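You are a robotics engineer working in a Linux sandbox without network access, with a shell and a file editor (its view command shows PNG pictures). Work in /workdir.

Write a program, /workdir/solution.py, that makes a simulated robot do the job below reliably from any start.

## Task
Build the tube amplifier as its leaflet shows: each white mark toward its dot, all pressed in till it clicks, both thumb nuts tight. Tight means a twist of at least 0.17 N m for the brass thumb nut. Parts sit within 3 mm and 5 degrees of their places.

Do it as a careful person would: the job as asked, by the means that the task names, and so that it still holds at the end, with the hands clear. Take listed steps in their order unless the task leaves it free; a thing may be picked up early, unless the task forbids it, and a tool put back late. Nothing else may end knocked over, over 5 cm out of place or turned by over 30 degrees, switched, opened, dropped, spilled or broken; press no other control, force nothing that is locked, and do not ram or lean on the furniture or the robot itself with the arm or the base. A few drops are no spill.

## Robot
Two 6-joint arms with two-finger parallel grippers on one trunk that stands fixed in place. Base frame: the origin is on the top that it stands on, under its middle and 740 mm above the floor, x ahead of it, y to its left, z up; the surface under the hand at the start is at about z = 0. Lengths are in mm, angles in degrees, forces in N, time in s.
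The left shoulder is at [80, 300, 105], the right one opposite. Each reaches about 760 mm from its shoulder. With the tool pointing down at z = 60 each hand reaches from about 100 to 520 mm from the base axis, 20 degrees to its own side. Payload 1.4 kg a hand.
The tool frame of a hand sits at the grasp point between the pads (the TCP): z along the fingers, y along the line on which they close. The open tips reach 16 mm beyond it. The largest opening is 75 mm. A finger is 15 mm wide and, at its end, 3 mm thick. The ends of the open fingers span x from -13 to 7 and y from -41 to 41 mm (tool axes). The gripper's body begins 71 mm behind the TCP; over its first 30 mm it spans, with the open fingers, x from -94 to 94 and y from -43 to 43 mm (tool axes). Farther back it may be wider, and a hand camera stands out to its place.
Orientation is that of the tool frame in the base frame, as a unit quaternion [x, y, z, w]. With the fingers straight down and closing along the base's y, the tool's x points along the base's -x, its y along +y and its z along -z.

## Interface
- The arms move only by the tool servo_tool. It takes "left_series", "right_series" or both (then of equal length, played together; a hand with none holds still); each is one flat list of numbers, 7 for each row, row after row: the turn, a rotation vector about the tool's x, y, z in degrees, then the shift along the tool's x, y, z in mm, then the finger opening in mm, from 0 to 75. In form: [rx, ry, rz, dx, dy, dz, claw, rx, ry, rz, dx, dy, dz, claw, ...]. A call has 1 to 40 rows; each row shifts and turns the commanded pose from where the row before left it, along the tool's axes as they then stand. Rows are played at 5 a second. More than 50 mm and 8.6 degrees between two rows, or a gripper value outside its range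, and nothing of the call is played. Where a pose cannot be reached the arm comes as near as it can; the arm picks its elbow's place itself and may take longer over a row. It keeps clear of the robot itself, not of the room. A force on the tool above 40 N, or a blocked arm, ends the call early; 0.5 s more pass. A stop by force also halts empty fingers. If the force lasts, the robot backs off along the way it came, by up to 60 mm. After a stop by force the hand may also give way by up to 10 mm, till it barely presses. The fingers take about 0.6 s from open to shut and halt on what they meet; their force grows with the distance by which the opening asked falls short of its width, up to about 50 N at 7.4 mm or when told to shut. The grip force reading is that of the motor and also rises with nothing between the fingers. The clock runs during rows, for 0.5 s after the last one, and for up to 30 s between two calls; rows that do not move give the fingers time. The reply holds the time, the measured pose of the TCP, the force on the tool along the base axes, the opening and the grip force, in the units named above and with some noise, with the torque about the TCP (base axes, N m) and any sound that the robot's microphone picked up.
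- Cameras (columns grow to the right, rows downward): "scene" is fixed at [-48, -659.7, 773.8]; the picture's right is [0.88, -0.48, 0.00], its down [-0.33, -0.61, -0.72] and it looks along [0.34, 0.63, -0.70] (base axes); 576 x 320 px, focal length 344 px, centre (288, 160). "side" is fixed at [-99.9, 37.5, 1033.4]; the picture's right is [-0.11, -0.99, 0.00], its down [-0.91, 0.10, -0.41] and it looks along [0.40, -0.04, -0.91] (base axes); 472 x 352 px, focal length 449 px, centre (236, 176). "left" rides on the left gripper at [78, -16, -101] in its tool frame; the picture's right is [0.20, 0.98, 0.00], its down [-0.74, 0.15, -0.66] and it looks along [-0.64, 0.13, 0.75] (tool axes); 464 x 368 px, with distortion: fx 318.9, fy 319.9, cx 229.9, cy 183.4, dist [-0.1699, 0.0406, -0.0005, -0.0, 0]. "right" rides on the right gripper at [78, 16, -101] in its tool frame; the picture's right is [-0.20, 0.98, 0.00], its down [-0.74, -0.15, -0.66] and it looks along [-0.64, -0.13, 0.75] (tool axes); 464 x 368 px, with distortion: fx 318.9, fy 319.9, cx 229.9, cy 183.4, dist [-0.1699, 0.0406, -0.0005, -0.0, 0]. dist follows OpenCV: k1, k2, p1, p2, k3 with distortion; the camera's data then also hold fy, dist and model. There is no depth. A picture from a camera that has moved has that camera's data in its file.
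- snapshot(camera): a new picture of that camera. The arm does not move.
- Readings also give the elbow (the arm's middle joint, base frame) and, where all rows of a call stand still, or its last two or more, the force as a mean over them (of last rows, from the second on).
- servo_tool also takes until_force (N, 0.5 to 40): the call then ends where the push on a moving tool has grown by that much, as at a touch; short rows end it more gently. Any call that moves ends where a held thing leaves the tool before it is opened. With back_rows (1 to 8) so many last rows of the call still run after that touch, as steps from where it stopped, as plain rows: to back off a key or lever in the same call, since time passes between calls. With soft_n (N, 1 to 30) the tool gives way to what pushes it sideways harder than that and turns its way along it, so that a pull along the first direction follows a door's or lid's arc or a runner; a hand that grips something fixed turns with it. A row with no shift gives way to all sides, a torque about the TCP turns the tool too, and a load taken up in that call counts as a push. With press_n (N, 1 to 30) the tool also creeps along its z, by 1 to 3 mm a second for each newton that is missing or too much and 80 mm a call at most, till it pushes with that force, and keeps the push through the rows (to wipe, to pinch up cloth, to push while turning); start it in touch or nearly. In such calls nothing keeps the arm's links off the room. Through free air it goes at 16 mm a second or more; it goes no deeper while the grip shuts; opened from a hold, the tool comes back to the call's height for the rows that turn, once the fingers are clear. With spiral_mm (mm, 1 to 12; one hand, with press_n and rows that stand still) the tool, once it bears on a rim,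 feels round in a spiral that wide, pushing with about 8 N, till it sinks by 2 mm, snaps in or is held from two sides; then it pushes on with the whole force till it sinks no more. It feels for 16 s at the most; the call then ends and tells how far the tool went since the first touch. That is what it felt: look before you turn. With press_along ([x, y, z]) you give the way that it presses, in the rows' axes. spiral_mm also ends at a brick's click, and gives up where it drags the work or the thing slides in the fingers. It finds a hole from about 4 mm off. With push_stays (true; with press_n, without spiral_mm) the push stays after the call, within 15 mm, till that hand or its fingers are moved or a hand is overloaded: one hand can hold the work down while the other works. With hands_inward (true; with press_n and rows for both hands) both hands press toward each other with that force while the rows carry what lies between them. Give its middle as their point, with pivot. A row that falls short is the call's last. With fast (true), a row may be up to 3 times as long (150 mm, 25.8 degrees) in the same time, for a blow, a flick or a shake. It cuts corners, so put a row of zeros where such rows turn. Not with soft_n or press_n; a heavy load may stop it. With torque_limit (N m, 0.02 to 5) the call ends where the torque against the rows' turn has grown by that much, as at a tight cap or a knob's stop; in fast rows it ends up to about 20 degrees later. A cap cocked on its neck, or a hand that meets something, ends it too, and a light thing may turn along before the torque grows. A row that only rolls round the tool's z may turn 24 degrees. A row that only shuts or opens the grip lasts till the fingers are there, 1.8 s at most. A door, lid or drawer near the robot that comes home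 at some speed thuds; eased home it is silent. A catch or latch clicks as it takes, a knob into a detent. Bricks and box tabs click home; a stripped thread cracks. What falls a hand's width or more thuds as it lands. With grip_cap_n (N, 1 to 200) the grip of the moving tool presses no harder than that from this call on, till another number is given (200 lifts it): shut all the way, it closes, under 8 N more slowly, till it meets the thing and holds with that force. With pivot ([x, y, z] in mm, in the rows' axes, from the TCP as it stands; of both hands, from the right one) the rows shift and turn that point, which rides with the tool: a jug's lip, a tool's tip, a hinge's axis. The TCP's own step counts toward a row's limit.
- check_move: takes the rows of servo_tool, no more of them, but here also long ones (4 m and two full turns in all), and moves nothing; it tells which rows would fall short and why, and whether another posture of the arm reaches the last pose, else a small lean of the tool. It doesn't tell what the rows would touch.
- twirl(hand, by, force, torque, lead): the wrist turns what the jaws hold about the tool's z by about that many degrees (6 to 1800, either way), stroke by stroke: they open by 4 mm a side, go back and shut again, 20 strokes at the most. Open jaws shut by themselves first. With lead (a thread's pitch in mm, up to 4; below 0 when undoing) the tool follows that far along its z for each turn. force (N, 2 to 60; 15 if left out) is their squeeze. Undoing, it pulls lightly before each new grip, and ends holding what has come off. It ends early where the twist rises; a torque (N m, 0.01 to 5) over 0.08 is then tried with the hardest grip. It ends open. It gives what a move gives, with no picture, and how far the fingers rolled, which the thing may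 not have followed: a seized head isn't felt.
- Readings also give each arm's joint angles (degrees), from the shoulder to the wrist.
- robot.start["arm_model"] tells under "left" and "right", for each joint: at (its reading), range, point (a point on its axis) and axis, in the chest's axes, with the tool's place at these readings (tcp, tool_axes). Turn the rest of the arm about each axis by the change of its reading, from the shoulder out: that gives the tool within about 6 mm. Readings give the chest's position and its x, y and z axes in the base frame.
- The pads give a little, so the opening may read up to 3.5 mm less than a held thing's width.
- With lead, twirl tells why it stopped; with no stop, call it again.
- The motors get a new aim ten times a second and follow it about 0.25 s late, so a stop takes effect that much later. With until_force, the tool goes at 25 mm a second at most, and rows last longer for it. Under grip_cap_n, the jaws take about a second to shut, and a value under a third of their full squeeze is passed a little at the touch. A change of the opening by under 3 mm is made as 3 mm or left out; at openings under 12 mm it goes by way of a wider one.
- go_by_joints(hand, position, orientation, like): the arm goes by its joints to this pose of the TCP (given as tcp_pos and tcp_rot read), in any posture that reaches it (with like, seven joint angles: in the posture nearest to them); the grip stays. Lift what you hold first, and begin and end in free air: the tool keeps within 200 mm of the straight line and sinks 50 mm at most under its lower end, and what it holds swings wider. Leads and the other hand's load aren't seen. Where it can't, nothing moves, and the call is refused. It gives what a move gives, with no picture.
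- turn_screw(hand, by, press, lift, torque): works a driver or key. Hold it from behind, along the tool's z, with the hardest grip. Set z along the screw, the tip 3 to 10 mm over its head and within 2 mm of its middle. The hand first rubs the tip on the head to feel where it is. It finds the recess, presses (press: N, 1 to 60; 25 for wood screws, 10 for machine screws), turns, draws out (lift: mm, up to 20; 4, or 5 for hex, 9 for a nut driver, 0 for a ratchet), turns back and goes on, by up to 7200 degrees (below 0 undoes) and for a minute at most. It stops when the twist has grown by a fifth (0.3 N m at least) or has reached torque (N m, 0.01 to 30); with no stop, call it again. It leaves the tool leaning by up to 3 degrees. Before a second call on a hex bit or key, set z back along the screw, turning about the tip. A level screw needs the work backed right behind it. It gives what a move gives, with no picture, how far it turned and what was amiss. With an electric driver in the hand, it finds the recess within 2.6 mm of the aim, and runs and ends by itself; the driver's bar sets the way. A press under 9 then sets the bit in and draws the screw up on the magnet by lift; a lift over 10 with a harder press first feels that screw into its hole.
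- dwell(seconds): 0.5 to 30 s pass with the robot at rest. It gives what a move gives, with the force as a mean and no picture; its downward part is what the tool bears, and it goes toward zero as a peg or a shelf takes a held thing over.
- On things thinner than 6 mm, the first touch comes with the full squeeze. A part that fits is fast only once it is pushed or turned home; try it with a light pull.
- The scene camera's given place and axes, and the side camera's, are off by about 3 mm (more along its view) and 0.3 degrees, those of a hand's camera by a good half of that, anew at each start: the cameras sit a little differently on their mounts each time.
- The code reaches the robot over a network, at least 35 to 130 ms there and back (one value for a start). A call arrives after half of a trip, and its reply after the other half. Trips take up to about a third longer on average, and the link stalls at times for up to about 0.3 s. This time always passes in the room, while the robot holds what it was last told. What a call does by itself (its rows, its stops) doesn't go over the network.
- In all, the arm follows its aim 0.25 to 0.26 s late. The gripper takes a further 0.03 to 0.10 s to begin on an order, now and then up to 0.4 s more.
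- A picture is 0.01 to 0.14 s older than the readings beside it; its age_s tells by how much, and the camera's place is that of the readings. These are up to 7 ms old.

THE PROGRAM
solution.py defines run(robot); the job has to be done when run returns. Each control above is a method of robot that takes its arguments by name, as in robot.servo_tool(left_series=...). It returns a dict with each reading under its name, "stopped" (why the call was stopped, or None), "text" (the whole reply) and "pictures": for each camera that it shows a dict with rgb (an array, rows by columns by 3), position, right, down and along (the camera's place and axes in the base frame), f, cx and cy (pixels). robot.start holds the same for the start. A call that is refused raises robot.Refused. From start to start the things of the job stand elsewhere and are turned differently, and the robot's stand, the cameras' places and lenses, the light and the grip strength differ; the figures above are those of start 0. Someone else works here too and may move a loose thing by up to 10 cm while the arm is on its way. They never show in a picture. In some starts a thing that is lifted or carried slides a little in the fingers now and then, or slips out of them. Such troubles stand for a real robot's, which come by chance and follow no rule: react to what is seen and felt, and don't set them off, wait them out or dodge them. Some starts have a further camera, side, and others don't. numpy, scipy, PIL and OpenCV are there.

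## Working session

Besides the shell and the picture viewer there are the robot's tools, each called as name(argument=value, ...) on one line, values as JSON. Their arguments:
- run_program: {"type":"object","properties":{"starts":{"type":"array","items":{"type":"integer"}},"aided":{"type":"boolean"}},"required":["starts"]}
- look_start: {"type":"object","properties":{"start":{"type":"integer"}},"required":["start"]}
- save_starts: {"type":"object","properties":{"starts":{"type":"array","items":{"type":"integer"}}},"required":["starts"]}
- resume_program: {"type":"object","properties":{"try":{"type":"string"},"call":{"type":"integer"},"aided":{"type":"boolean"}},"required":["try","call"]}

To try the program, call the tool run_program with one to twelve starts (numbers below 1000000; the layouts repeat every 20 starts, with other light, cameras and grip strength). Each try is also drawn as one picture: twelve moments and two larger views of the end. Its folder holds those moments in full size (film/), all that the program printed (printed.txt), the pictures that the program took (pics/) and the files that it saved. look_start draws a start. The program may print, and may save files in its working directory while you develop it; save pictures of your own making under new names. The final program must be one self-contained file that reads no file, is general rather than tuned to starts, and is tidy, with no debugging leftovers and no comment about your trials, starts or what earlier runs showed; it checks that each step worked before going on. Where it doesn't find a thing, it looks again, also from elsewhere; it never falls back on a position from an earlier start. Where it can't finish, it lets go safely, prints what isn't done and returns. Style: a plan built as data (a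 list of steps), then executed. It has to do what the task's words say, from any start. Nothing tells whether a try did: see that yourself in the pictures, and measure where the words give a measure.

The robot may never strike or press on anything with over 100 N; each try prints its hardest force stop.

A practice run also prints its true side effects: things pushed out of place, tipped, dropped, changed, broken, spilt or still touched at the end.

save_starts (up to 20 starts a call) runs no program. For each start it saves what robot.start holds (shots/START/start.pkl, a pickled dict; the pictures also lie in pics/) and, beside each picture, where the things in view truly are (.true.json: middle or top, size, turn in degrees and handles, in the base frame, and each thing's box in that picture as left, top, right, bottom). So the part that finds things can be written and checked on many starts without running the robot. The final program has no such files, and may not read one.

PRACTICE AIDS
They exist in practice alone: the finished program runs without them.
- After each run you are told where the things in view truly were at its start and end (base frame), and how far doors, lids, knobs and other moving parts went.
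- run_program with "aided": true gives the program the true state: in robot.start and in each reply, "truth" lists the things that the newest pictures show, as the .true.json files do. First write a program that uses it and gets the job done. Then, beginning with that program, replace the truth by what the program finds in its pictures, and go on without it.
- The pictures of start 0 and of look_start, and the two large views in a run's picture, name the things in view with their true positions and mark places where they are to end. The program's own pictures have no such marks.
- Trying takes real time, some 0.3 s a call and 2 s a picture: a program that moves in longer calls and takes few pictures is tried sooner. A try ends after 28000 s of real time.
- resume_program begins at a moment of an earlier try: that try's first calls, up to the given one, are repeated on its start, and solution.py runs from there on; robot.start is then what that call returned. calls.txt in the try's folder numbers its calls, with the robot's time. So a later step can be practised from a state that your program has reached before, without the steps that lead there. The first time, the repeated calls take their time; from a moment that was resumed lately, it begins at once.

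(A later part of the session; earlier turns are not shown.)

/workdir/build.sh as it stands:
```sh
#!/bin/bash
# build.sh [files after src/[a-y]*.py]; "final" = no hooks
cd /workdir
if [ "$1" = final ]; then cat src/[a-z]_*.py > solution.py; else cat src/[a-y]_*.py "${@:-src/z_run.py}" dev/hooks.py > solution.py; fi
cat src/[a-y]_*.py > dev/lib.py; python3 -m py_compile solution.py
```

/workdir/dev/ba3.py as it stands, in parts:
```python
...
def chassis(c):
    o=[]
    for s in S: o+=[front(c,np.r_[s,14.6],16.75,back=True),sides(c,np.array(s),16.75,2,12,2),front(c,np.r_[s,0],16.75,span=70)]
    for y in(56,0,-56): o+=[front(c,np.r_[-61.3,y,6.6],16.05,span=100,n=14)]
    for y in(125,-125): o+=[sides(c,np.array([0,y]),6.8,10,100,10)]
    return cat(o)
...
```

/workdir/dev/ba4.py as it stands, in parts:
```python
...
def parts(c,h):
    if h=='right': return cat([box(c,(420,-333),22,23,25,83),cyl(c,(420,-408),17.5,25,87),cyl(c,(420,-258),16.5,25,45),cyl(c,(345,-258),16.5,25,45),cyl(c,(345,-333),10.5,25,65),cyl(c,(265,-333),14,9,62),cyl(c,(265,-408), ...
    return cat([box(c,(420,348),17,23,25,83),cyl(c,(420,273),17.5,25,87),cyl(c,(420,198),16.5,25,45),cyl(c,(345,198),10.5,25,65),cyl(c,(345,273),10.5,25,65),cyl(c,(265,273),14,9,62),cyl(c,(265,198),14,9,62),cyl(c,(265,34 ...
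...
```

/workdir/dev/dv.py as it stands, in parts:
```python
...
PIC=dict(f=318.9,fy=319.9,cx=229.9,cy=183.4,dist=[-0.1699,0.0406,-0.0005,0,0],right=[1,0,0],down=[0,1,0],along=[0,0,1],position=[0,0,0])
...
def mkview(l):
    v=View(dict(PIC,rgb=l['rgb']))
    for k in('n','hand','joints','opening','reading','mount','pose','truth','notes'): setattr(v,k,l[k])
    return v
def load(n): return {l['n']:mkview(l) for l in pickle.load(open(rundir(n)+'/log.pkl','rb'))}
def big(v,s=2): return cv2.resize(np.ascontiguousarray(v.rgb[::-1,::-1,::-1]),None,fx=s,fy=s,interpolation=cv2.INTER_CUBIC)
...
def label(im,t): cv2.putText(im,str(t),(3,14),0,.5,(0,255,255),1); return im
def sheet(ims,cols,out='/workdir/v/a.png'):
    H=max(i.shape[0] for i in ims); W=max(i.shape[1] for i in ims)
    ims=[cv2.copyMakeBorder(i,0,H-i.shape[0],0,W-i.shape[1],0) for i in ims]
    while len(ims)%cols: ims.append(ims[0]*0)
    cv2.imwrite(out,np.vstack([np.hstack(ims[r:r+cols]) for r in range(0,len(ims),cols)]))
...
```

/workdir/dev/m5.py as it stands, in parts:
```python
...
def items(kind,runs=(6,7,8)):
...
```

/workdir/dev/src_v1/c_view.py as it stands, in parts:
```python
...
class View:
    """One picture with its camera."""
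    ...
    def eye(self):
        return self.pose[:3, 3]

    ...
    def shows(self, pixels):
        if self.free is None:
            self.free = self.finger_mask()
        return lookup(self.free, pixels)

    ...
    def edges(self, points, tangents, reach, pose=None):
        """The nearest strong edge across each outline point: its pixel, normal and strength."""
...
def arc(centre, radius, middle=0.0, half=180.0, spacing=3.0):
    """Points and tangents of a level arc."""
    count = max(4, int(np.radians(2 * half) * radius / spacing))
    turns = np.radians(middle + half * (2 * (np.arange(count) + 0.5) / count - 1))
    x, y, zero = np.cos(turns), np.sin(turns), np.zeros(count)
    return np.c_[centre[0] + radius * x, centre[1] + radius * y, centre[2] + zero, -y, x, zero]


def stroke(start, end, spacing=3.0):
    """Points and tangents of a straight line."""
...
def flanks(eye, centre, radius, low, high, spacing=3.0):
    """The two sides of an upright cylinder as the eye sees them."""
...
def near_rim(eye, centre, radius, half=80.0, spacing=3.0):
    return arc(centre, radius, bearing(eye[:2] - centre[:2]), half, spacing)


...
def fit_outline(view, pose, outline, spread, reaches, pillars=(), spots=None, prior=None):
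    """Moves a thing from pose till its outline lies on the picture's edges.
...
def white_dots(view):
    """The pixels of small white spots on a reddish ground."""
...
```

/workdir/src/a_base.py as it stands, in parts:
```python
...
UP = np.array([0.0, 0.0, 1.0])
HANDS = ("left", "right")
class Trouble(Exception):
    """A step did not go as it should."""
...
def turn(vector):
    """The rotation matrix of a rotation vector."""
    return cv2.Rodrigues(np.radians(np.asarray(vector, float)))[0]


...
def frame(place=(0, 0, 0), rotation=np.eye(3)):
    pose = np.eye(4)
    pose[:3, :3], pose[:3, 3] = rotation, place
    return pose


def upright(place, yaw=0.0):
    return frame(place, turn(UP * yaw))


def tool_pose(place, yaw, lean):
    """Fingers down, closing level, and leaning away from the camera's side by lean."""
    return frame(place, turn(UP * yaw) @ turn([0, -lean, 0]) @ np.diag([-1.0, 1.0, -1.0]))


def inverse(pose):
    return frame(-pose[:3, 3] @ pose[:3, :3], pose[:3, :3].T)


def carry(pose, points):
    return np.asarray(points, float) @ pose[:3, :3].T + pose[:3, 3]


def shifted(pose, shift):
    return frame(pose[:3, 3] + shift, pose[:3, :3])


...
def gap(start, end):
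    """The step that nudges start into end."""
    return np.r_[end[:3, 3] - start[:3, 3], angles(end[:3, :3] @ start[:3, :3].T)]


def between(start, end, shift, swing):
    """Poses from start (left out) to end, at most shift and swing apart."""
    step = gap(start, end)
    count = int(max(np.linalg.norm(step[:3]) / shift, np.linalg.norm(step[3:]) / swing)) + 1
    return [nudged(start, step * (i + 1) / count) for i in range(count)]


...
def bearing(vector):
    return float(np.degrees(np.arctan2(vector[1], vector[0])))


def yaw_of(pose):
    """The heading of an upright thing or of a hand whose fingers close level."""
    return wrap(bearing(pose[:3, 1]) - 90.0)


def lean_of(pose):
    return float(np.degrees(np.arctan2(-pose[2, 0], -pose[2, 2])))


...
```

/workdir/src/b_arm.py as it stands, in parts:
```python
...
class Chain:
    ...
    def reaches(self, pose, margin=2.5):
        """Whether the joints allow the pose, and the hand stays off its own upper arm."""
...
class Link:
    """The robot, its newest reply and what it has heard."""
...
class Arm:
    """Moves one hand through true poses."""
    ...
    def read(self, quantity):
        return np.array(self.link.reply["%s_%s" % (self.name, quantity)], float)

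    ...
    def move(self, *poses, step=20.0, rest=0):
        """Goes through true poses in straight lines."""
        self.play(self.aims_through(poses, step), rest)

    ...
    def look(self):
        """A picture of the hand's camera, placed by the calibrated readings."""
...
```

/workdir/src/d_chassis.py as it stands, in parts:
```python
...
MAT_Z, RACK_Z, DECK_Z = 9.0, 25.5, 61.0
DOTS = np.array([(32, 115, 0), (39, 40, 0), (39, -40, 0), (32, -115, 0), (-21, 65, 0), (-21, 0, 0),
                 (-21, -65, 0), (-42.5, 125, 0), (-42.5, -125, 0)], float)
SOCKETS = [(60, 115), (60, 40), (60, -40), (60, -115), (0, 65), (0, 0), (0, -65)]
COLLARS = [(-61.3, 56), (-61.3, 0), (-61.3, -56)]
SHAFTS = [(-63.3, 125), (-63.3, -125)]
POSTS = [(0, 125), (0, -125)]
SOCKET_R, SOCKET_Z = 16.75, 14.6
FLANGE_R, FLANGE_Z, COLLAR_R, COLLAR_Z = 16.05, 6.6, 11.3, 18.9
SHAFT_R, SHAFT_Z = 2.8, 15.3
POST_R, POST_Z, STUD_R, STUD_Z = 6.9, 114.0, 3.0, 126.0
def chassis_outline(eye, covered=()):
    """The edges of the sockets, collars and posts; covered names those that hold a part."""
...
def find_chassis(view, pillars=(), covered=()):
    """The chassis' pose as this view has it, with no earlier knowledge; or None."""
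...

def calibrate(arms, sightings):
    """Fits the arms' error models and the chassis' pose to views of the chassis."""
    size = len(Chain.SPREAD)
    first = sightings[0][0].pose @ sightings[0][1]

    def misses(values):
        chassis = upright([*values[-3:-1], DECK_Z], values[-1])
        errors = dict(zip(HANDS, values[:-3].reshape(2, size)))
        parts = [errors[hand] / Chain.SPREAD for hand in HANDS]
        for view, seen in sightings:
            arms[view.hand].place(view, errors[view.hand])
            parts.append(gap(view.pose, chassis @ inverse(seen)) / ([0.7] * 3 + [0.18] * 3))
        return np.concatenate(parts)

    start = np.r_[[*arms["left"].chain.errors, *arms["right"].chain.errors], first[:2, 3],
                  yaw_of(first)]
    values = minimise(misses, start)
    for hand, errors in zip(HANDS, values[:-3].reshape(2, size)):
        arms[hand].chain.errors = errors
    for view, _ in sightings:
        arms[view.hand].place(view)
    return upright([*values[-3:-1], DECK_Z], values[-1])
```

View /workdir/v/a.png

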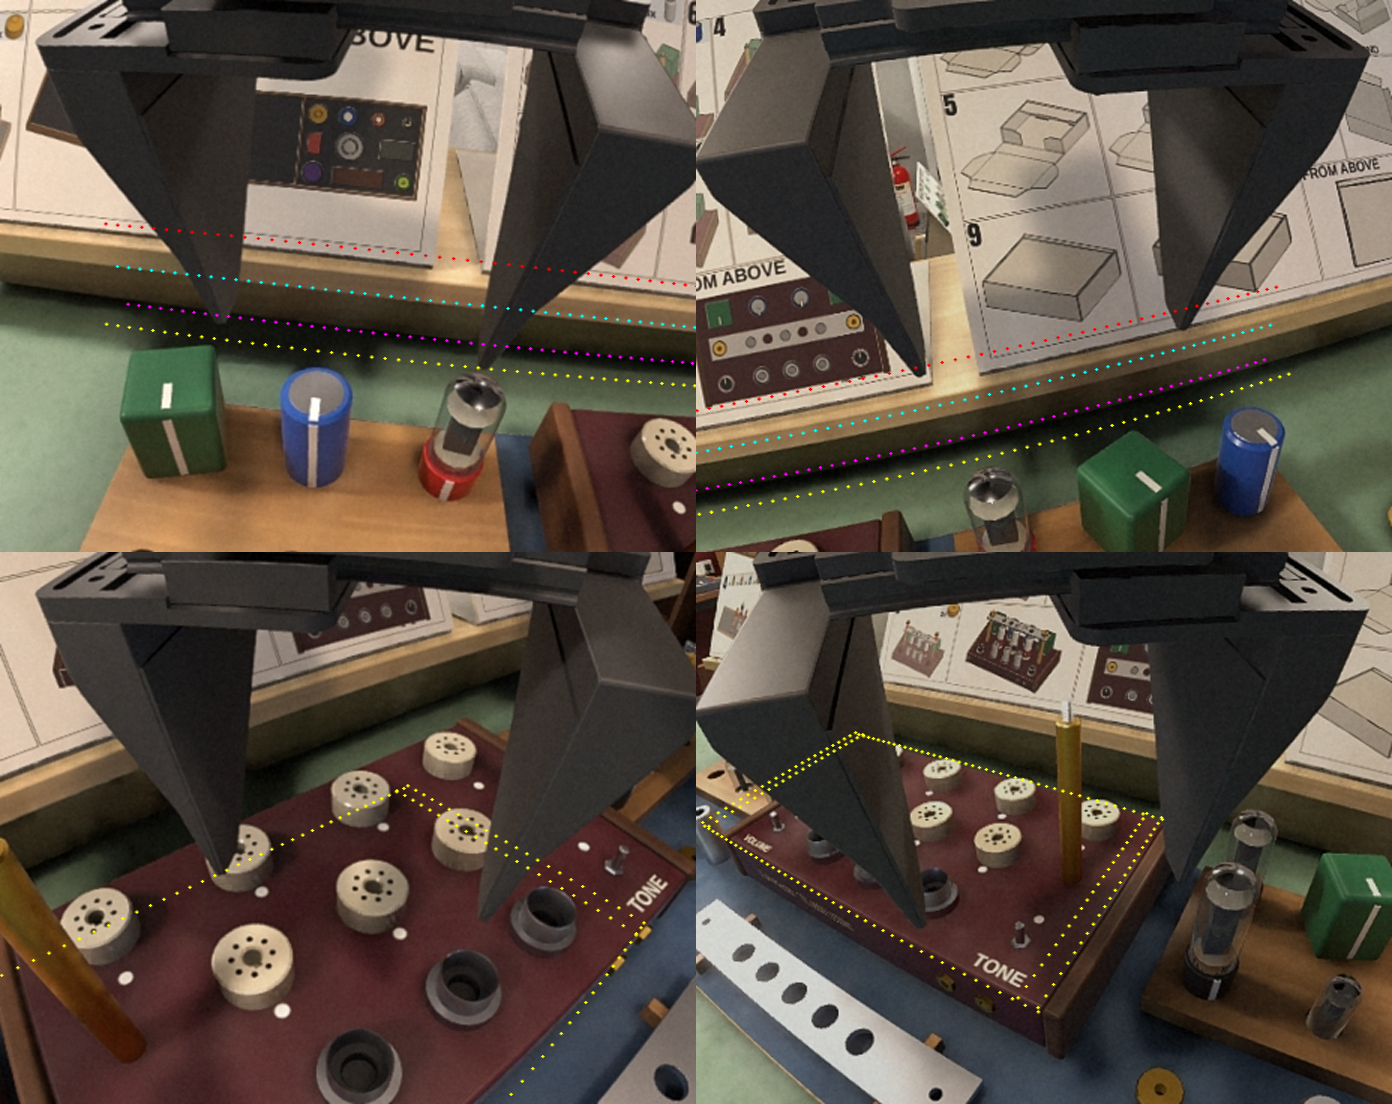

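```bash
cd /workdir; cat > src/e_parts.py <<'E'
# ---------------------------------------------------------------- the parts

@dataclass(frozen=True, eq=False)
class Kind:
    """A part's shape, from the middle of its body's bottom, turned as it sits on the chassis."""
    name: str
    radius: float
    height: float
    width: float                    # the grip's opening when it is held
    grip: float                     # the height at which it is held
    stands: tuple = (MAT_Z,)        # the heights at which it may be found
    spigot: float = 0.0             # how far it goes on below its body
    square: bool = False
    walls: tuple = ()               # radius, low, high
    rims: tuple = ()                # radius, height: edges that show on the near side
    rings: tuple = ()               # radius, height: edges that show all round
    stripe: tuple = ()              # the white mark on its wall: x, low, high
    pointer: tuple = ()             # the white mark on its top: from x, to x, half width
    paints: tuple = ()              # colour, radius, height

    @property
    def marked(self):
        return bool(self.stripe or self.pointer)

    def body(self, eye, spacing=3.0):
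        axis = np.zeros(2)
        shapes = [flanks(eye, axis, *wall, 1.3 * spacing) for wall in self.walls]
        shapes += [near_rim(eye, UP * z, radius, 75, spacing) for radius, z in self.rims]
        shapes += [arc(UP * z, radius, spacing=spacing) for radius, z in self.rings]
        if self.square:
            shapes.append(box_edges(eye, self.width / 2 - 0.3, self.height, 1.3 * spacing))
        return np.vstack(shapes)

    def outline(self, eye):
        shapes = [self.body(eye)]
        if self.stripe and eye[0] < 2 * self.stripe[0] - 0.4 * abs(eye[1]):
            x, low, high = self.stripe
            shapes += [stroke((x, y, low + 1.5), (x, y, high - 1.5)) for y in (-2.2, 2.2)]
            shapes += [stroke((x, -1, z), (x, 1, z), 1.0) for z in (low, high)]
        if self.pointer:
            (start, end, half), z = self.pointer, self.height + 0.3
            shapes += [stroke((start + 1, y, z), (end - 1, y, z), 2.0) for y in (-half, half)]
            shapes += [stroke((x, -0.5, z), (x, 0.5, z)) for x in (start, end)]
        return np.vstack(shapes)

    def hull(self):
        """Points on its surface."""
        rings = [arc(UP * z, self.radius, spacing=8)[:, :3]
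                 for z in np.linspace(0, self.height, int(self.height / 12) + 2)]
        return np.vstack(rings + [-UP * self.spigot])


def box_edges(eye, half, height, spacing, rounding=3.4):
    """The silhouette of a square box with rounded edges."""
    core = np.array([half, half, height / 2]) - rounding
    shapes = []
    for first, second, along in (np.roll(np.eye(3), shift, 0) for shift in range(3)):
        for one, other in itertools.product((first, -first), (second, -second)):
            middle = UP * height / 2 + (one + other) * core
            facing = (eye - middle) @ one - rounding, (eye - middle) @ other - rounding
            if facing[0] * facing[1] < 0:
                middle += rounding * (abs(facing[1]) * one + abs(facing[0]) * other) / np.hypot(*facing)
                shapes.append(stroke(middle - along * core, middle + along * core, spacing))
    return np.vstack(shapes)


IN_RACK = dict(stands=(RACK_Z,), spigot=13.5)
TRANSFORMER = Kind("transformer", 29.0, 57.7, 45.8, 44.0, **IN_RACK, square=True,
                   stripe=(-23.1, 4.5, 53.9), pointer=(-19.3, -3.9, 2.2),
                   paints=(("green", 21, 35), ("green", 12, 57)))
CAPACITOR = Kind("capacitor", 17.5, 61.2, 33.8, 46.0, **IN_RACK, walls=((17.4, 4, 55),),
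                 rims=((17.1, 0.5),), rings=((13.3, 61.2),), stripe=(-17.5, 1.0, 58.8),
                 paints=(("blue", 17, 20), ("blue", 17, 45), ("grey", 8, 61)))
POWER_TUBE = Kind("power tube", 16.3, 80.0, 28.8, 50.0, **IN_RACK,
                  walls=((16.0, 3, 17), (14.85, 30, 62)),
                  rims=((16.0, 0.5), (12.3, 30), (12.3, 65.4), (10.9, 78)),
                  stripe=(-16.7, 2.5, 23.0), paints=(("red", 16, 8), ("red", 16, 17)))
RECTIFIER = Kind("rectifier tube", 16.3, 92.0, 28.8, 60.0, **IN_RACK,
                 walls=((16.0, 3, 17), (14.85, 30, 73)),
                 rims=((16.0, 0.5), (12.3, 28.8), (12.3, 76), (10.9, 88.7)),
                 stripe=(-16.7, 2.5, 23.0), paints=(("black", 16, 8), ("black", 16, 17)))
SMALL_TUBE = Kind("small tube", 10.5, 56.0, 19.3, 40.0, walls=((10.5, 20, 44),),
                  rims=((8.76, 43.75), (7.7, 52.5)), rings=((7.7, 52.5),),
                  paints=(("grey", 3, 33),))
SHIELD = Kind("shield", 13.9, 54.1, 26.9, 40.0, walls=((13.8, 4, 48),), rims=((13.8, 0),),
              rings=((12.2, 54.1), (6.7, 54.1)), paints=(("grey", 9.5, 54),))
KNOB = Kind("knob", 15.2, 21.4, 25.1, 21.0, walls=((12.8, 8, 18),), rims=((15.2, 0),),
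            rings=((12.7, 21.4),), pointer=(0.5, 14.1, 1.4), paints=(("black", 13, 10),))
NUT = Kind("thumb nut", 12.7, 15.4, 24.0, 19.0, rims=((12.35, 5.5),),
           rings=((12.35, 15.2), (3.0, 15.4)), paints=(("brass", 8, 15.4),))
KINDS = (TRANSFORMER, CAPACITOR, POWER_TUBE, RECTIFIER, SMALL_TUBE, SHIELD, KNOB, NUT)


@dataclass(eq=False)
class Part:
    kind: Kind
    pose: np.ndarray
    merit: float = 0.0
    turned: bool = False            # whether its mark has been seen
    fitted: bool = False

    @property
    def place(self):
        return self.pose[:3, 3]

    @property
    def pillar(self):
        return (*self.place[:2], self.kind.radius, self.place[2], self.place[2] + self.kind.height)


E
cat > src/f_space.py <<'E'
# ---------------------------------------------------------------- room to move

def grid(*spans, spacing=10.0):
    """The points of a box that is given by its spans."""
    ticks = [np.linspace(low, high, int(np.ceil((high - low) / spacing)) + 1) for low, high in spans]
    return np.stack(np.meshgrid(*ticks), -1).reshape(-1, len(spans))


def hand_points(arm, opening):
    """Points on the outside of a hand, in its tool frame."""
    points = [grid((-94, 7), (-50, 50), (-63, -63)), grid((-94, 7), (-43, 43), (-100, -100), spacing=20),
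              grid((7, 64), (-25, 25), (-85, -85)), arm.lens[:3, 3] + grid(*[(-16, 16)] * 3)]
    for z in np.linspace(16, -62, 12):
        back = np.interp(z, [-62, 16], [-90, -3])
        thickness = np.interp(z, [-62, -40, -20, 0, 16], [35, 20, 12, 6, 3])
        points += [grid((back, 7), (y, y), (z, z), spacing=8)
                   for side in (-1, 1) for y in side * (opening / 2 + np.array([0, thickness]))]
    return np.vstack(points)


def block(pose, top, radius=0.0, half=(0.0, 0.0)):
    """An upright obstacle: a rectangle, grown by a radius, from the floor to its top."""
    return (*pose[:2, 3], *pose[:2, 0], *half, radius, top)


def clearance(points, blocks):
    """How near the points come to the blocks; below zero within one."""
    x, y, cosine, sine, half_x, half_y, radius, top = np.array(blocks).T[:, :, None]
    x, y = points[:, 0] - x, points[:, 1] - y
    aside = np.hypot(np.maximum(np.abs(x * cosine + y * sine) - half_x, 0),
                     np.maximum(np.abs(y * cosine - x * sine) - half_y, 0)) - radius
    above = points[:, 2] - top
    outside = np.hypot(np.maximum(aside, 0), np.maximum(above, 0))
    return float(np.where(outside > 0, outside, np.minimum(np.maximum(aside, above), above / 4)).min())


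def within_reach(arm, place, yaw, lean):
    """The pose with the least lean, from this one on, that the arm reaches well."""
    poses = (tool_pose(place, yaw, more) for more in np.arange(lean, 50, 3))
    return next((pose for pose in poses if arm.chain.reaches(pose, 5.0)), None)


def stations(arm, start, goal):
    """Poses by way of which a hand may get from start to goal."""
    found = []
    for pose, back, rise in itertools.product((start, goal), (0, 50, 110), (0, 35, 70, 110, 150)):
        place = pose[:3, 3] + UP * rise - turn(UP * yaw_of(pose))[:, 0] * back
        if (back or rise) and place[2] < 275:
            found.append(within_reach(arm, place, yaw_of(pose), lean_of(pose)))
    for y, z in itertools.product(np.arange(-100, 301, 100) * arm.side, (170, 240)):
        place = np.array([250.0, y, z])
        found.append(within_reach(arm, place, bearing(place - arm.base) / 2, 12))
    return [pose for pose in found if pose is not None]


def route(arm, goal, points, blocks):
    """The poses of a short way to the goal on which the points keep clear of the blocks."""
    start = arm.pose
    least = min(4.0, *(clearance(carry(pose, points), blocks) - 1.5 for pose in (start, goal)))
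    nodes = [start, goal] + stations(arm, start, goal)
    places = np.array([carry(node, [(0, 0, 0), (80, 0, -100)]).ravel() for node in nodes])
    costs = np.linalg.norm(places[:, None] - places, axis=2) + 15.0

    def hazard(first, second):
        total = 0.0
        for pose in between(first, second, 12.0, 5.0)[::-1]:
            room = clearance(carry(pose, points), blocks)
            far = np.linalg.norm(gap(start, pose)) > 25
            if room < least or far and not arm.chain.reaches(pose, 1.5):
                return np.inf
            total += 0.5 * max(0.0, 25.0 - room) ** 2
        return total

    checked = set()
    while True:
        lengths, previous = dijkstra(costs, indices=0, return_predecessors=True)
        if not np.isfinite(lengths[1]):
            raise Trouble("the %s hand finds no free way" % arm.name)
        way = [1]
        while way[0]:
            way.insert(0, previous[way[0]])
        legs = [leg for leg in zip(way, way[1:]) if leg not in checked]
        if not legs:
            return [nodes[index] for index in way[1:]]
        for first, second in legs:
            costs[first, second] += hazard(nodes[first], nodes[second])
        checked.update(legs)


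E
cat > src/g_bench.py <<'E'
# ---------------------------------------------------------------- what is on the bench

# Places in the chassis' frame (y to the arm's own side), yaws and leans of calibrating looks.
CALIBRATING_LOOKS = [((-95, 20, 110), 0, 10), ((-55, 10, 105), -50, 14), ((-30, 20, 110), 20, 20),
                     ((-115, 100, 90), -30, 4), ((-125, 200, 130), -45, 10),
                     ((-60, 245, 110), -65, 18)]
# Places in the chassis' frame at which the arms look for parts.
SURVEY_SPOTS = [(-30, 270), (-60, 340), (-130, 230), (-150, 60)]


class Bench:
    """The arms, and what is known of the chassis and the parts."""

    def __init__(self, robot):
        self.link = Link(robot)
        self.arms = {hand: Arm(self.link, hand) for hand in HANDS}
        self.chassis, self.parts = None, []
        self.floor = 125.0

    def on_chassis(self, x, y, z=0.0):
        return self.chassis @ upright((x, y, z))

    def blocks(self, *ignored):
        """All that the hands have to keep clear of."""
        spot = self.on_chassis
        blocks = [block(np.eye(4), self.floor, half=(2000, 2000)),
                  block(spot(-2, 0), DECK_Z + 4, half=(97, 173)),
                  block(spot(400, 0), 500, half=(210, 2000))]
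        for places, radius, top in ((SOCKETS, SOCKET_R, SOCKET_Z), (COLLARS, COLLAR_R, COLLAR_Z),
                                    (SHAFTS, SHAFT_R, SHAFT_Z), (POSTS, POST_R, POST_Z),
                                    (POSTS, STUD_R, STUD_Z)):
            blocks += [block(spot(*place), DECK_Z + top, radius) for place in places]
        held = [arm.part for arm in self.arms.values()]
        for part in self.parts:
            if part not in ignored and part not in held:
                blocks.append(block(part.pose, part.pillar[4], part.kind.radius))
        return blocks

    def pillars(self, *ignored):
        """All that may hide something."""
        held = [arm.part for arm in self.arms.values()]
        posts = [(*self.on_chassis(*post)[:2, 3], POST_R - 1, DECK_Z, DECK_Z + POST_Z) for post in POSTS]
        return posts + [part.pillar for part in self.parts if part not in ignored and part not in held]

    def travel(self, arm, goal, *ignored):
        """Takes a hand, with what it holds, to a pose by a free way."""
        points = hand_points(arm, max(arm.opening, arm.claw))
        if arm.part:
            points = np.vstack([points, carry(arm.hold, arm.part.kind.hull())])
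        arm.move(*route(arm, goal, points, self.blocks(*ignored)), rest=1)

    def park(self, arm):
        self.travel(arm, within_reach(arm, (260, arm.base[1], 205), 0, 12))

    def outlook(self, arm, point, heading, distance):
        """A free pose from which the camera sees a point, from about this heading and distance."""
        blocks, points, choices = self.blocks(), hand_points(arm, arm.OPEN), []
        sight = np.array([-0.42, -0.08 * -arm.side, 0.9])
        for aside, lean, further in itertools.product(range(-60, 61, 15), range(0, 33, 8),
                                                      (-30, 0, 30, 60, 100)):
            pose = tool_pose((0, 0, 0), heading + aside, lean)
            pose = shifted(pose, point - carry(pose, arm.lens[:3, 3] + sight * (distance + further)))
            choices.append((abs(aside) + abs(further) / 2 + lean / 2, len(choices), pose))
        for _, _, pose in sorted(choices):
            if arm.chain.reaches(pose, 4.0) and clearance(carry(pose, points), blocks) > 18:
                return pose
        raise Trouble("the %s hand finds no place to look from" % arm.name)

    def first_sight(self, arm):
        """Looks round from high up till the chassis shows."""
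        for y, yaw in ((50, -10), (150, -25), (-40, 0), (220, 0), (100, 15)):
            arm.move(within_reach(arm, (245, arm.side * y, 220), arm.side * yaw, 12), rest=1)
            view = arm.look()
            fit = find_chassis(view)
            if fit:
                return view, inverse(view.pose) @ fit.pose
        raise Trouble("the chassis is not to be seen")

    def calibrate(self):
        """Finds the chassis, and learns from it how each arm's readings err."""
        for arm in self.arms.values():
            risen = within_reach(arm, arm.pose[:3, 3] + (-25, 0, 50), 0, 8)
            arm.move(risen, within_reach(arm, (260, arm.base[1], 215), 0, 12))
        sightings = []
        for arm in self.arms.values():
            sightings.append(self.first_sight(arm))
            for (x, y, z), yaw, lean in CALIBRATING_LOOKS:
                self.chassis = calibrate(self.arms, sightings)
                pose = within_reach(arm, self.on_chassis(x, arm.side * y, z)[:3, 3],
                                    yaw_of(self.chassis) + arm.side * yaw, lean)
                if pose is None:
                    continue
                self.travel(arm, pose)
                view = arm.look()
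                fit = find_chassis(view) or track_chassis(view, self.chassis, 3.0)
                if fit:
                    sightings.append((view, inverse(view.pose) @ fit.pose))
            self.park(arm)
        self.chassis = calibrate(self.arms, sightings)
        self.sightings = sightings


E
cat >> src/d_chassis.py <<'E'
E
python3 - <<'E'
s=open('/workdir/src/d_chassis.py').read()
s=s.replace('''def calibrate(arms''','''def track_chassis(view, pose, doubt=1.0, pillars=(), covered=()):
    """The chassis' pose as this view has it, near a known one; or None."""
    fit = fit_outline(view, pose, lambda eye: chassis_outline(eye, covered),
                      doubt * np.array([2, 2, 1.5, 0.4, 0.4, 0.5]), (8 * doubt ** 0.5, 5, 3, 2),
                      pillars, (DOTS, white_dots(view)))
    return fit if fit.support > 0.55 and fit.count > 30 else None


def calibrate(arms''')
open('/workdir/src/d_chassis.py','w').write(s)
E
cat > dev/hooks.py <<'E'


# ---- development only
import pickle as _pickle, sys as _sys, time as _time, os as _os
np.set_printoptions(suppress=True, linewidth=220, precision=1)
_LOG = []; _JOINTS = []
_OUT = [None]; _R = [None]
def say(*a):
    if _OUT[0] is None: _OUT[0] = open('out.txt', 'w')
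    print('[%d]' % _R[0].n, *a, file=_OUT[0], flush=True)
class _Robot:
    def __init__(s, r): s.r = r; s.start = r.start; s.Refused = r.Refused; s.n = 0; s.truth = r.start.get('truth'); s.calls = open('io.txt', 'w')
    def __getattr__(s, name):
        f = getattr(s.r, name)
        def call(**k):
            try: r = f(**k)
            except s.Refused as e: print('REFUSED', name, e, file=s.calls, flush=True); raise
            s.n += 1
            if r.get('truth'): s.truth = r['truth']
            hs = [h for h in HANDS if h + '_series' in k or k.get('hand') == h]
            extra = [l for l in r['text'].split('\n') if not l.startswith(('left_', 'right_', 'chest', 't:', 'taken', 'left joints', 'right joints'))]
            for h in hs if name != 'check_move' else []:
                print(s.n, r['t'], name[:5], h, len(k.get(h + '_series', [])) // 7, {a: (np.round(np.array(b, float), 2).tolist()) for a, b in k.items() if 'series' not in a and a != 'hand'}, r[h + '_tcp_pos'], 'F', r[h + '_contact_force'], 'M', r[h + '_wrist_torque'], 'g', r[h + '_opening'], r[h + '_finger_force'], *extra, file=s.calls, flush=True)
            if not hs or name == 'check_move': print(s.n, name, k.get('camera', ''), *extra, file=s.calls, flush=True)
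            return r
        return call
_look = Arm.look
def _look2(s):
    v = _look(s); v.n = _R[0].n
    b = _B[0]
    _LOG.append(dict(n=v.n, hand=v.hand, joints=v.joints, opening=v.opening, reading=v.reading, mount=v.mount, pose=v.pose.copy(), rgb=cv2.imencode('.png', v.rgb)[1], truth=_R[0].truth, notes=dict(chassis=b and b.chassis, hold=s.hold, held=s.part and s.part.kind.name, parts=b and [(p.kind.name, p.pose.copy(), p.fitted) for p in b.parts], where=_sys._getframe(1).f_code.co_name + '<' + _sys._getframe(2).f_code.co_name)))
    v.log = _LOG[-1]['notes']
    return v
Arm.look = _look2
_play = Link.play
def _play2(s, aims, rest=0, **o):
    try: _play(s, aims, rest, **o)
    finally:
        for a, poses in aims.items():
            _JOINTS.append((_R[0].n, a.name, [p.copy() for p in poses], a.aim.copy(), a.joints, a.reading, a.part and a.part.kind.name, _sys._getframe(3).f_code.co_name))
Link.play = _play2
_B = [None]; _init = Bench.__init__
def _init2(s, r): _B[0] = s; _init(s, r)
Bench.__init__ = _init2
def _state(b):
    ix = lambda p: p and b.parts.index(p)
    return dict(bench={k: v for k, v in vars(b).items() if k not in ('link', 'arms', 'parts', 'sightings')}, parts=[dict(vars(p), kind=p.kind.name) for p in b.parts],
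                arms={h: dict(aim=a.aim, claw=a.claw, lens=a.lens, hold=a.hold, part=ix(a.part), errors=a.chain.errors) for h, a in b.arms.items()})
def save_state(b, tag=''):
    _os.makedirs('state', exist_ok=True); _pickle.dump(_state(b), open('state/%d.pkl' % _R[0].n, 'wb')); say('== state', tag)
def load_state(b, run, call):
    import glob
    S = _pickle.load(open(glob.glob('/workdir/runs/%03d_*/state/%d.pkl' % (run, call))[0], 'rb')); _R[0].n = call
    K = {k.name: k for k in globals().values() if isinstance(k, Kind)}
    vars(b).update(S['bench']); b.parts = [Part(**{k: v for k, v in dict(p, kind=K[p['kind']]).items() if k in Part.__dataclass_fields__}) for p in S['parts']]
    for h, a in b.arms.items():
        d = S['arms'][h]; a.aim, a.claw, a.lens, a.hold, a.chain.errors = d['aim'], d['claw'], d['lens'], d['hold'], d['errors']; a.part = None if d['part'] is None else b.parts[d['part']]
_run = run
def run(robot):
    t0 = _time.time(); r = _R[0] = _Robot(robot)
    if 'left' not in r.start.get('pictures', {}) or 'right' not in r.start['pictures']:
        r.start = dict(r.start, pictures=_pickle.load(open('/workdir/shots/8/start.pkl', 'rb'))['pictures'])
    try: _run(r)
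    finally:
        _pickle.dump(_LOG, open('log.pkl', 'wb')); _pickle.dump(_JOINTS, open('joints.pkl', 'wb')); _pickle.dump(robot.start.get('truth'), open('truth0.pkl', 'wb')); say('real', round(_time.time() - t0), 'cpu', round(_time.process_time()))
E
cat > dev/y1.py <<'E'
def run(robot):
    b = Bench(robot); b.calibrate(); say(b.chassis[:3, 3], yaw_of(b.chassis), *[a.chain.errors for a in b.arms.values()])
    for v, s in b.sightings: say(v.n, v.hand, gap(v.pose @ s, b.chassis))
    save_state(b)
    for a in b.arms.values():
        for x, y in SURVEY_SPOTS:
            p = b.outlook(a, b.on_chassis(x, a.side * y, -30)[:3, 3], yaw_of(b.chassis), 250); b.travel(a, p); a.look(); say(x, y, p[:3, 3], round(yaw_of(p)), round(lean_of(p)))
        b.park(a)
E
./build.sh dev/y1.py; cat > dev/t1.py <<'E'
from dv import *
E
python3 - <<'E'
s=open('/workdir/dev/dv.py').read()
s=s.replace("v=View(dict(PIC,rgb=l['rgb']))","v=View(dict(PIC,rgb=l['rgb'] if l['rgb'].ndim==3 else cv2.imdecode(l['rgb'],1)))")
open('/workdir/dev/dv.py','w').write(s)
E
```

```text
(no output)
```

run_program(starts=[3], aided=true)

```text
start 3: the program crashed; ended at 75 s after 45 calls; force stops 0; side effects: none; picture: runs/018_start3/film.png
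truly, at the start (base frame, mm): amplifier chassis middle [349.0, -38.0, 97.0], turned -89.0 degrees; guard bar middle [197.0, -39.0, 24.0], turned -89.0 degrees; output transformer middle [411.0, 341.0, 47.0], turned -72.0 degrees; can capacitor middle [411.0, 266.0, 49.0], turned -86.0 degrees; red-based power tube middle [412.0, 191.0, 58.0], turned -100.0 degrees; control knob middle [256.0, 339.0, 20.0], turned -114.0 degrees; output transformer middle [417.0, -340.0, 47.0], turned -67.0 degrees; can capacitor middle [418.0, -415.0, 49.0], turned -81.0 degrees; red-based power tube middle [416.0, -265.0, 58.0], turned -95.0 degrees; control knob middle [263.0, -417.0, 20.0], turned -109.0 degrees; black-based rectifier tube middle [341.0, -266.0, 64.0], turned -62.0 degrees; small tube middle [337.0, 190.0, 37.0], turned -76.0 degrees; tube shield middle [256.0, 264.0, 36.0], turned -90.0 degrees; small tube middle [336.0, 265.0, 37.0], turned -104.0 degrees; tube shield middle [262.0, -342.0, 36.0], turned -118.0 degrees; small tube middle [342.0, -341.0, 37.0], turned -71.0 degrees
truly, at the end (base frame, mm): amplifier chassis middle [349.0, -38.0, 97.0], turned -89.0 degrees; guard bar middle [197.0, -39.0, 24.0], turned -89.0 degrees; output transformer middle [411.0, 341.0, 47.0], turned -72.0 degrees; can capacitor middle [411.0, 266.0, 49.0], turned -86.0 degrees; red-based power tube middle [412.0, 191.0, 58.0], turned -100.0 degrees; control knob middle [256.0, 339.0, 20.0], turned -114.0 degrees; output transformer middle [417.0, -340.0, 47.0], turned -67.0 degrees; can capacitor middle [418.0, -415.0, 49.0], turned -81.0 degrees; red-based power tube middle [416.0, -265.0, 58.0], turned -95.0 degrees; control knob middle [263.0, -417.0, 20.0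], turned -109.0 degrees; black-based rectifier tube middle [341.0, -266.0, 64.0], turned -62.0 degrees; small tube middle [337.0, 190.0, 37.0], turned -76.0 degrees; tube shield middle [256.0, 264.0, 36.0], turned -90.0 degrees; small tube middle [336.0, 265.0, 37.0], turned -104.0 degrees; tube shield middle [262.0, -342.0, 36.0], turned -118.0 degrees; small tube middle [342.0, -341.0, 37.0], turned -71.0 degrees
Traceback (most recent call last):
  File "solution.py", line 1058, in run
    try: _run(r)
         ~~~~^^^
  File "solution.py", line 994, in run
    p = b.outlook(a, b.on_chassis(x, a.side * y, -30)[:3, 3], yaw_of(b.chassis), 250); b.travel(a, p); a.look(); say(x, y, p[:3, 3], round(yaw_of(p)), round(lean_of(p)))
  File "solution.py", line 952, in outlook
    raise Trouble("the %s hand finds no place to look from" % arm.name)
<run_path>.Trouble: the right hand finds no place to look from
```

```bash
cd /workdir; cat runs/018_start3/out.txt; grep -c . runs/018_start3/io.txt; grep -E "reach|stopp" runs/018_start3/io.txt | cut -c1-300; cd dev; cat > t1.py <<'E'
from dv import *
V=load(18)
sheet([label(big(v,.75),n) for n,v in V.items()],5)
E
python3 t1.py
```

```text
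[32] [338.3 -22.9  61. ] 3.469139521918862 [-3.7 -0.1  2.2  6.5 -1.1  0.7  0.7 -0.3  0.2  0.6  1.  -0.6  0.1  0.7 -0.7 -0.2 -0.  -0. ] [ 2.8  0.1 -0.3 -0.3 -0.4  2.3  0.3  0.1  0.2 -0.6 -1.  -0.3  0.3  1.2 -0.5  0.1 -0.2 -0. ]
[32] 4 left [-0.5  0.3 -0.  -0.1  0.1  0.1]
[32] 6 left [ 1.   1.3  0.4  0.2 -0.   0.2]
[32] 8 left [-0.6  1.3  0.1  0.1 -0.1  0. ]
[32] 10 left [-0.1 -0.7 -0.2  0.  -0.1 -0.2]
[32] 12 left [ 0.4  0.1 -0.4  0.1  0.1  0.1]
[32] 14 left [-0.6 -1.1 -0.3 -0.2  0.1 -0. ]
[32] 16 left [ 0.7 -0.4  0.8 -0.  -0.2 -0. ]
[32] 19 right [-0.4 -0.6 -0.5  0.   0.1 -0.1]
[32] 21 right [ 0.6 -0.2 -0.3 -0.  -0.1  0. ]
[32] 23 right [-0.8 -0.7 -0.  -0.2 -0.   0. ]
[32] 25 right [ 0.1  0.6  0.   0.1 -0.1 -0. ]
[32] 27 right [ 0.4 -0.1 -0.1 -0.1  0.  -0.1]
[32] 29 right [-0.2  0.8  0.7  0.1  0.   0.2]
[32] 31 right [ 0.3  0.4  1.7  0.2 -0.2 -0. ]
[32] == state 
[34] -30 270 [252.3 236.5 182.2] 3 0
[36] -60 340 [218.1 304.6 182.2] 3 0
[38] -130 230 [134.3 189.3 175.1] 3 8
[40] -150 60 [145.2  19.6 182.2] 3 0
[43] -30 270 [ 266.4 -291.6  174.2] 3 8
[45] -60 340 [ 240.7 -363.3  174.2] 3 8
[45] real 70 cpu 10
45
```

View /workdir/v/a.png

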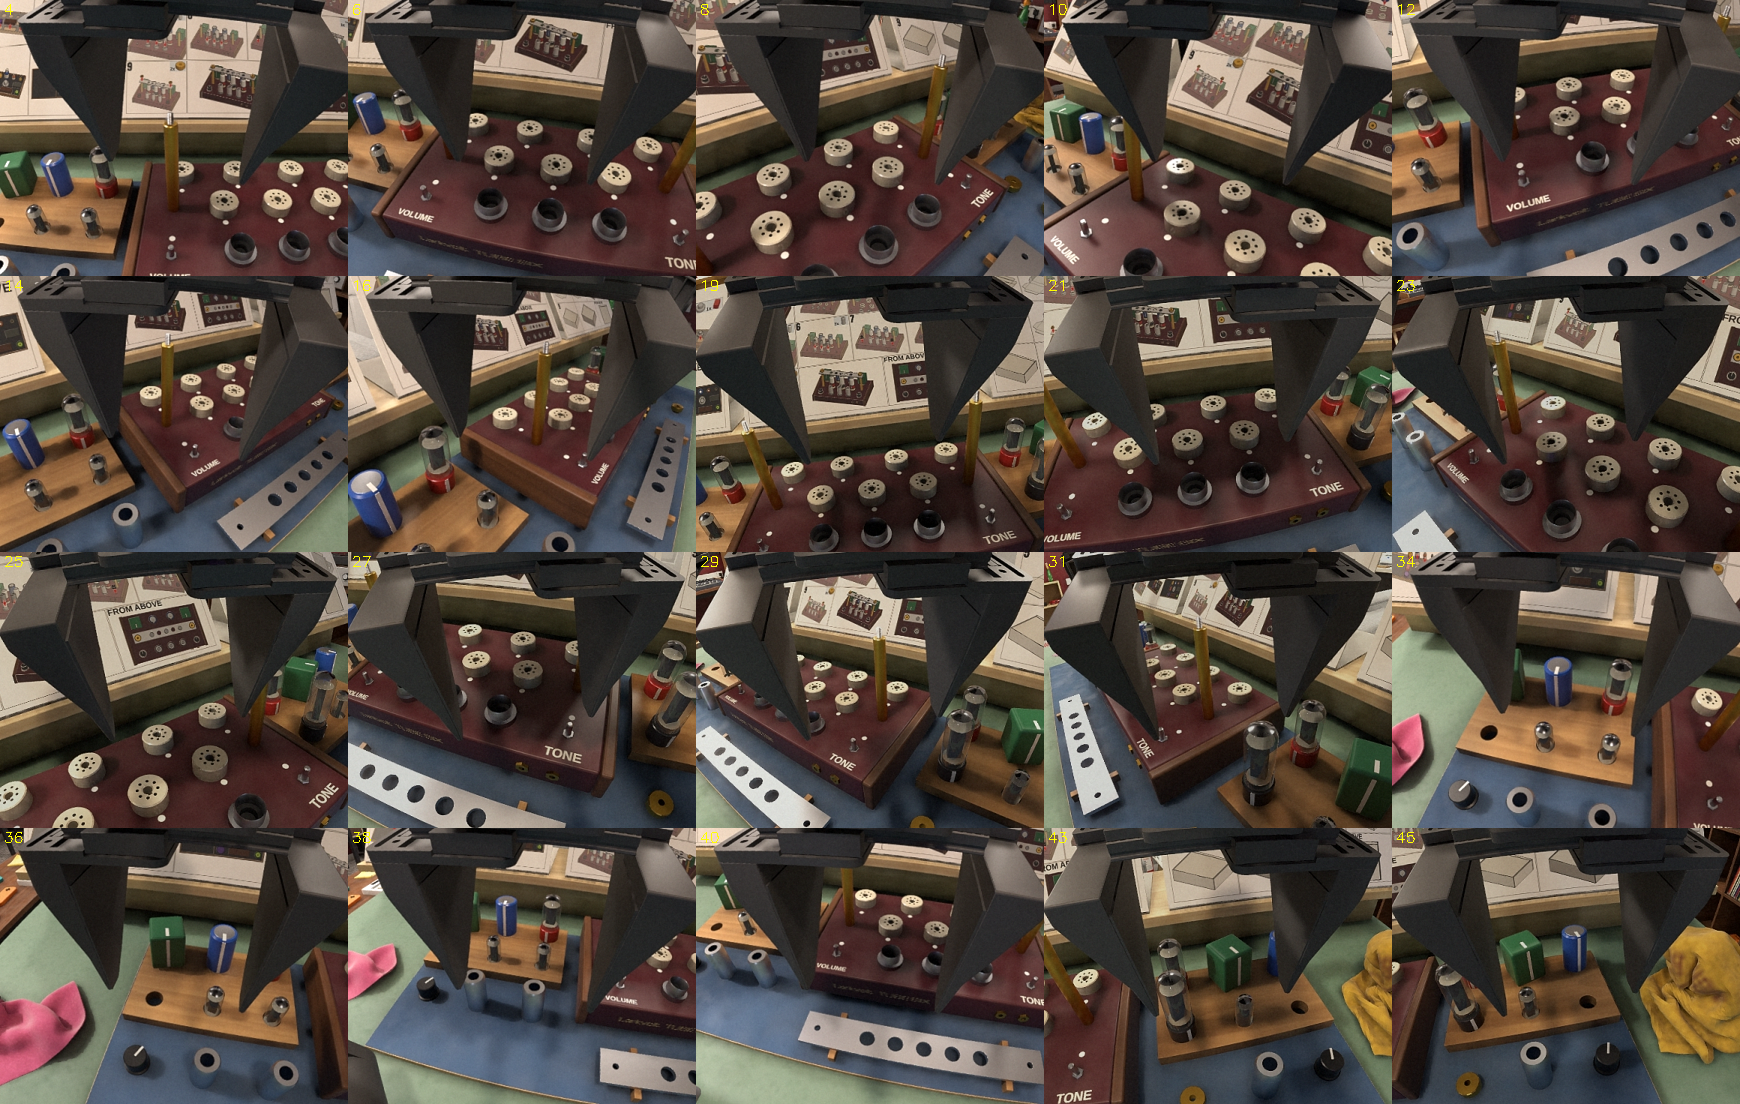

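```bash
cd /workdir; python3 - <<'E'
s=open('src/g_bench.py').read()
a=s.index("        sight = np.array([-0.42"); b=s.index("        for _, _, pose in sorted(choices)")
s=s[:a]+'''        for aside, lean, further, lower in itertools.product(
                range(-90, 91, 15), range(0, 33, 8), (-30, 0, 30, 60, 100), (-8, 0, 7)):
            sight = turn([0, lower - 25, 0]) @ [0, 0.08 * arm.side, distance + further] @ np.diag([1, distance, 1])
            pose = tool_pose((0, 0, 0), heading + aside, lean)
            pose = shifted(pose, point - carry(pose, arm.lens[:3, 3] + sight))
            cost = abs(aside) + abs(further) / 2 + lean / 2 + 3 * abs(lower)
            choices.append((cost, len(choices), pose))
'''.replace("turn([0, lower - 25, 0]) @ [0, 0.08 * arm.side, distance + further] @ np.diag([1, distance, 1])","turn([0, lower - 25, 0]) @ [0, 0.08 * arm.side, 1] * (distance + further)")+s[b:]
s=s.replace("SURVEY_SPOTS = [(-30, 270), (-60, 340), (-130, 230), (-150, 60)]","SURVEY_SPOTS = [(-30, 340), (-50, 260), (-140, 220), (-150, 40)]")
open('src/g_bench.py','w').write(s)
E
sed -i "s/    save_state(b)/    save_state(b); _pickle.dump([(v.n, s) for v, s in b.sightings], open('sight.pkl', 'wb'))/" dev/y1.py; ./build.sh dev/y1.py
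```

```text
(no output)
```

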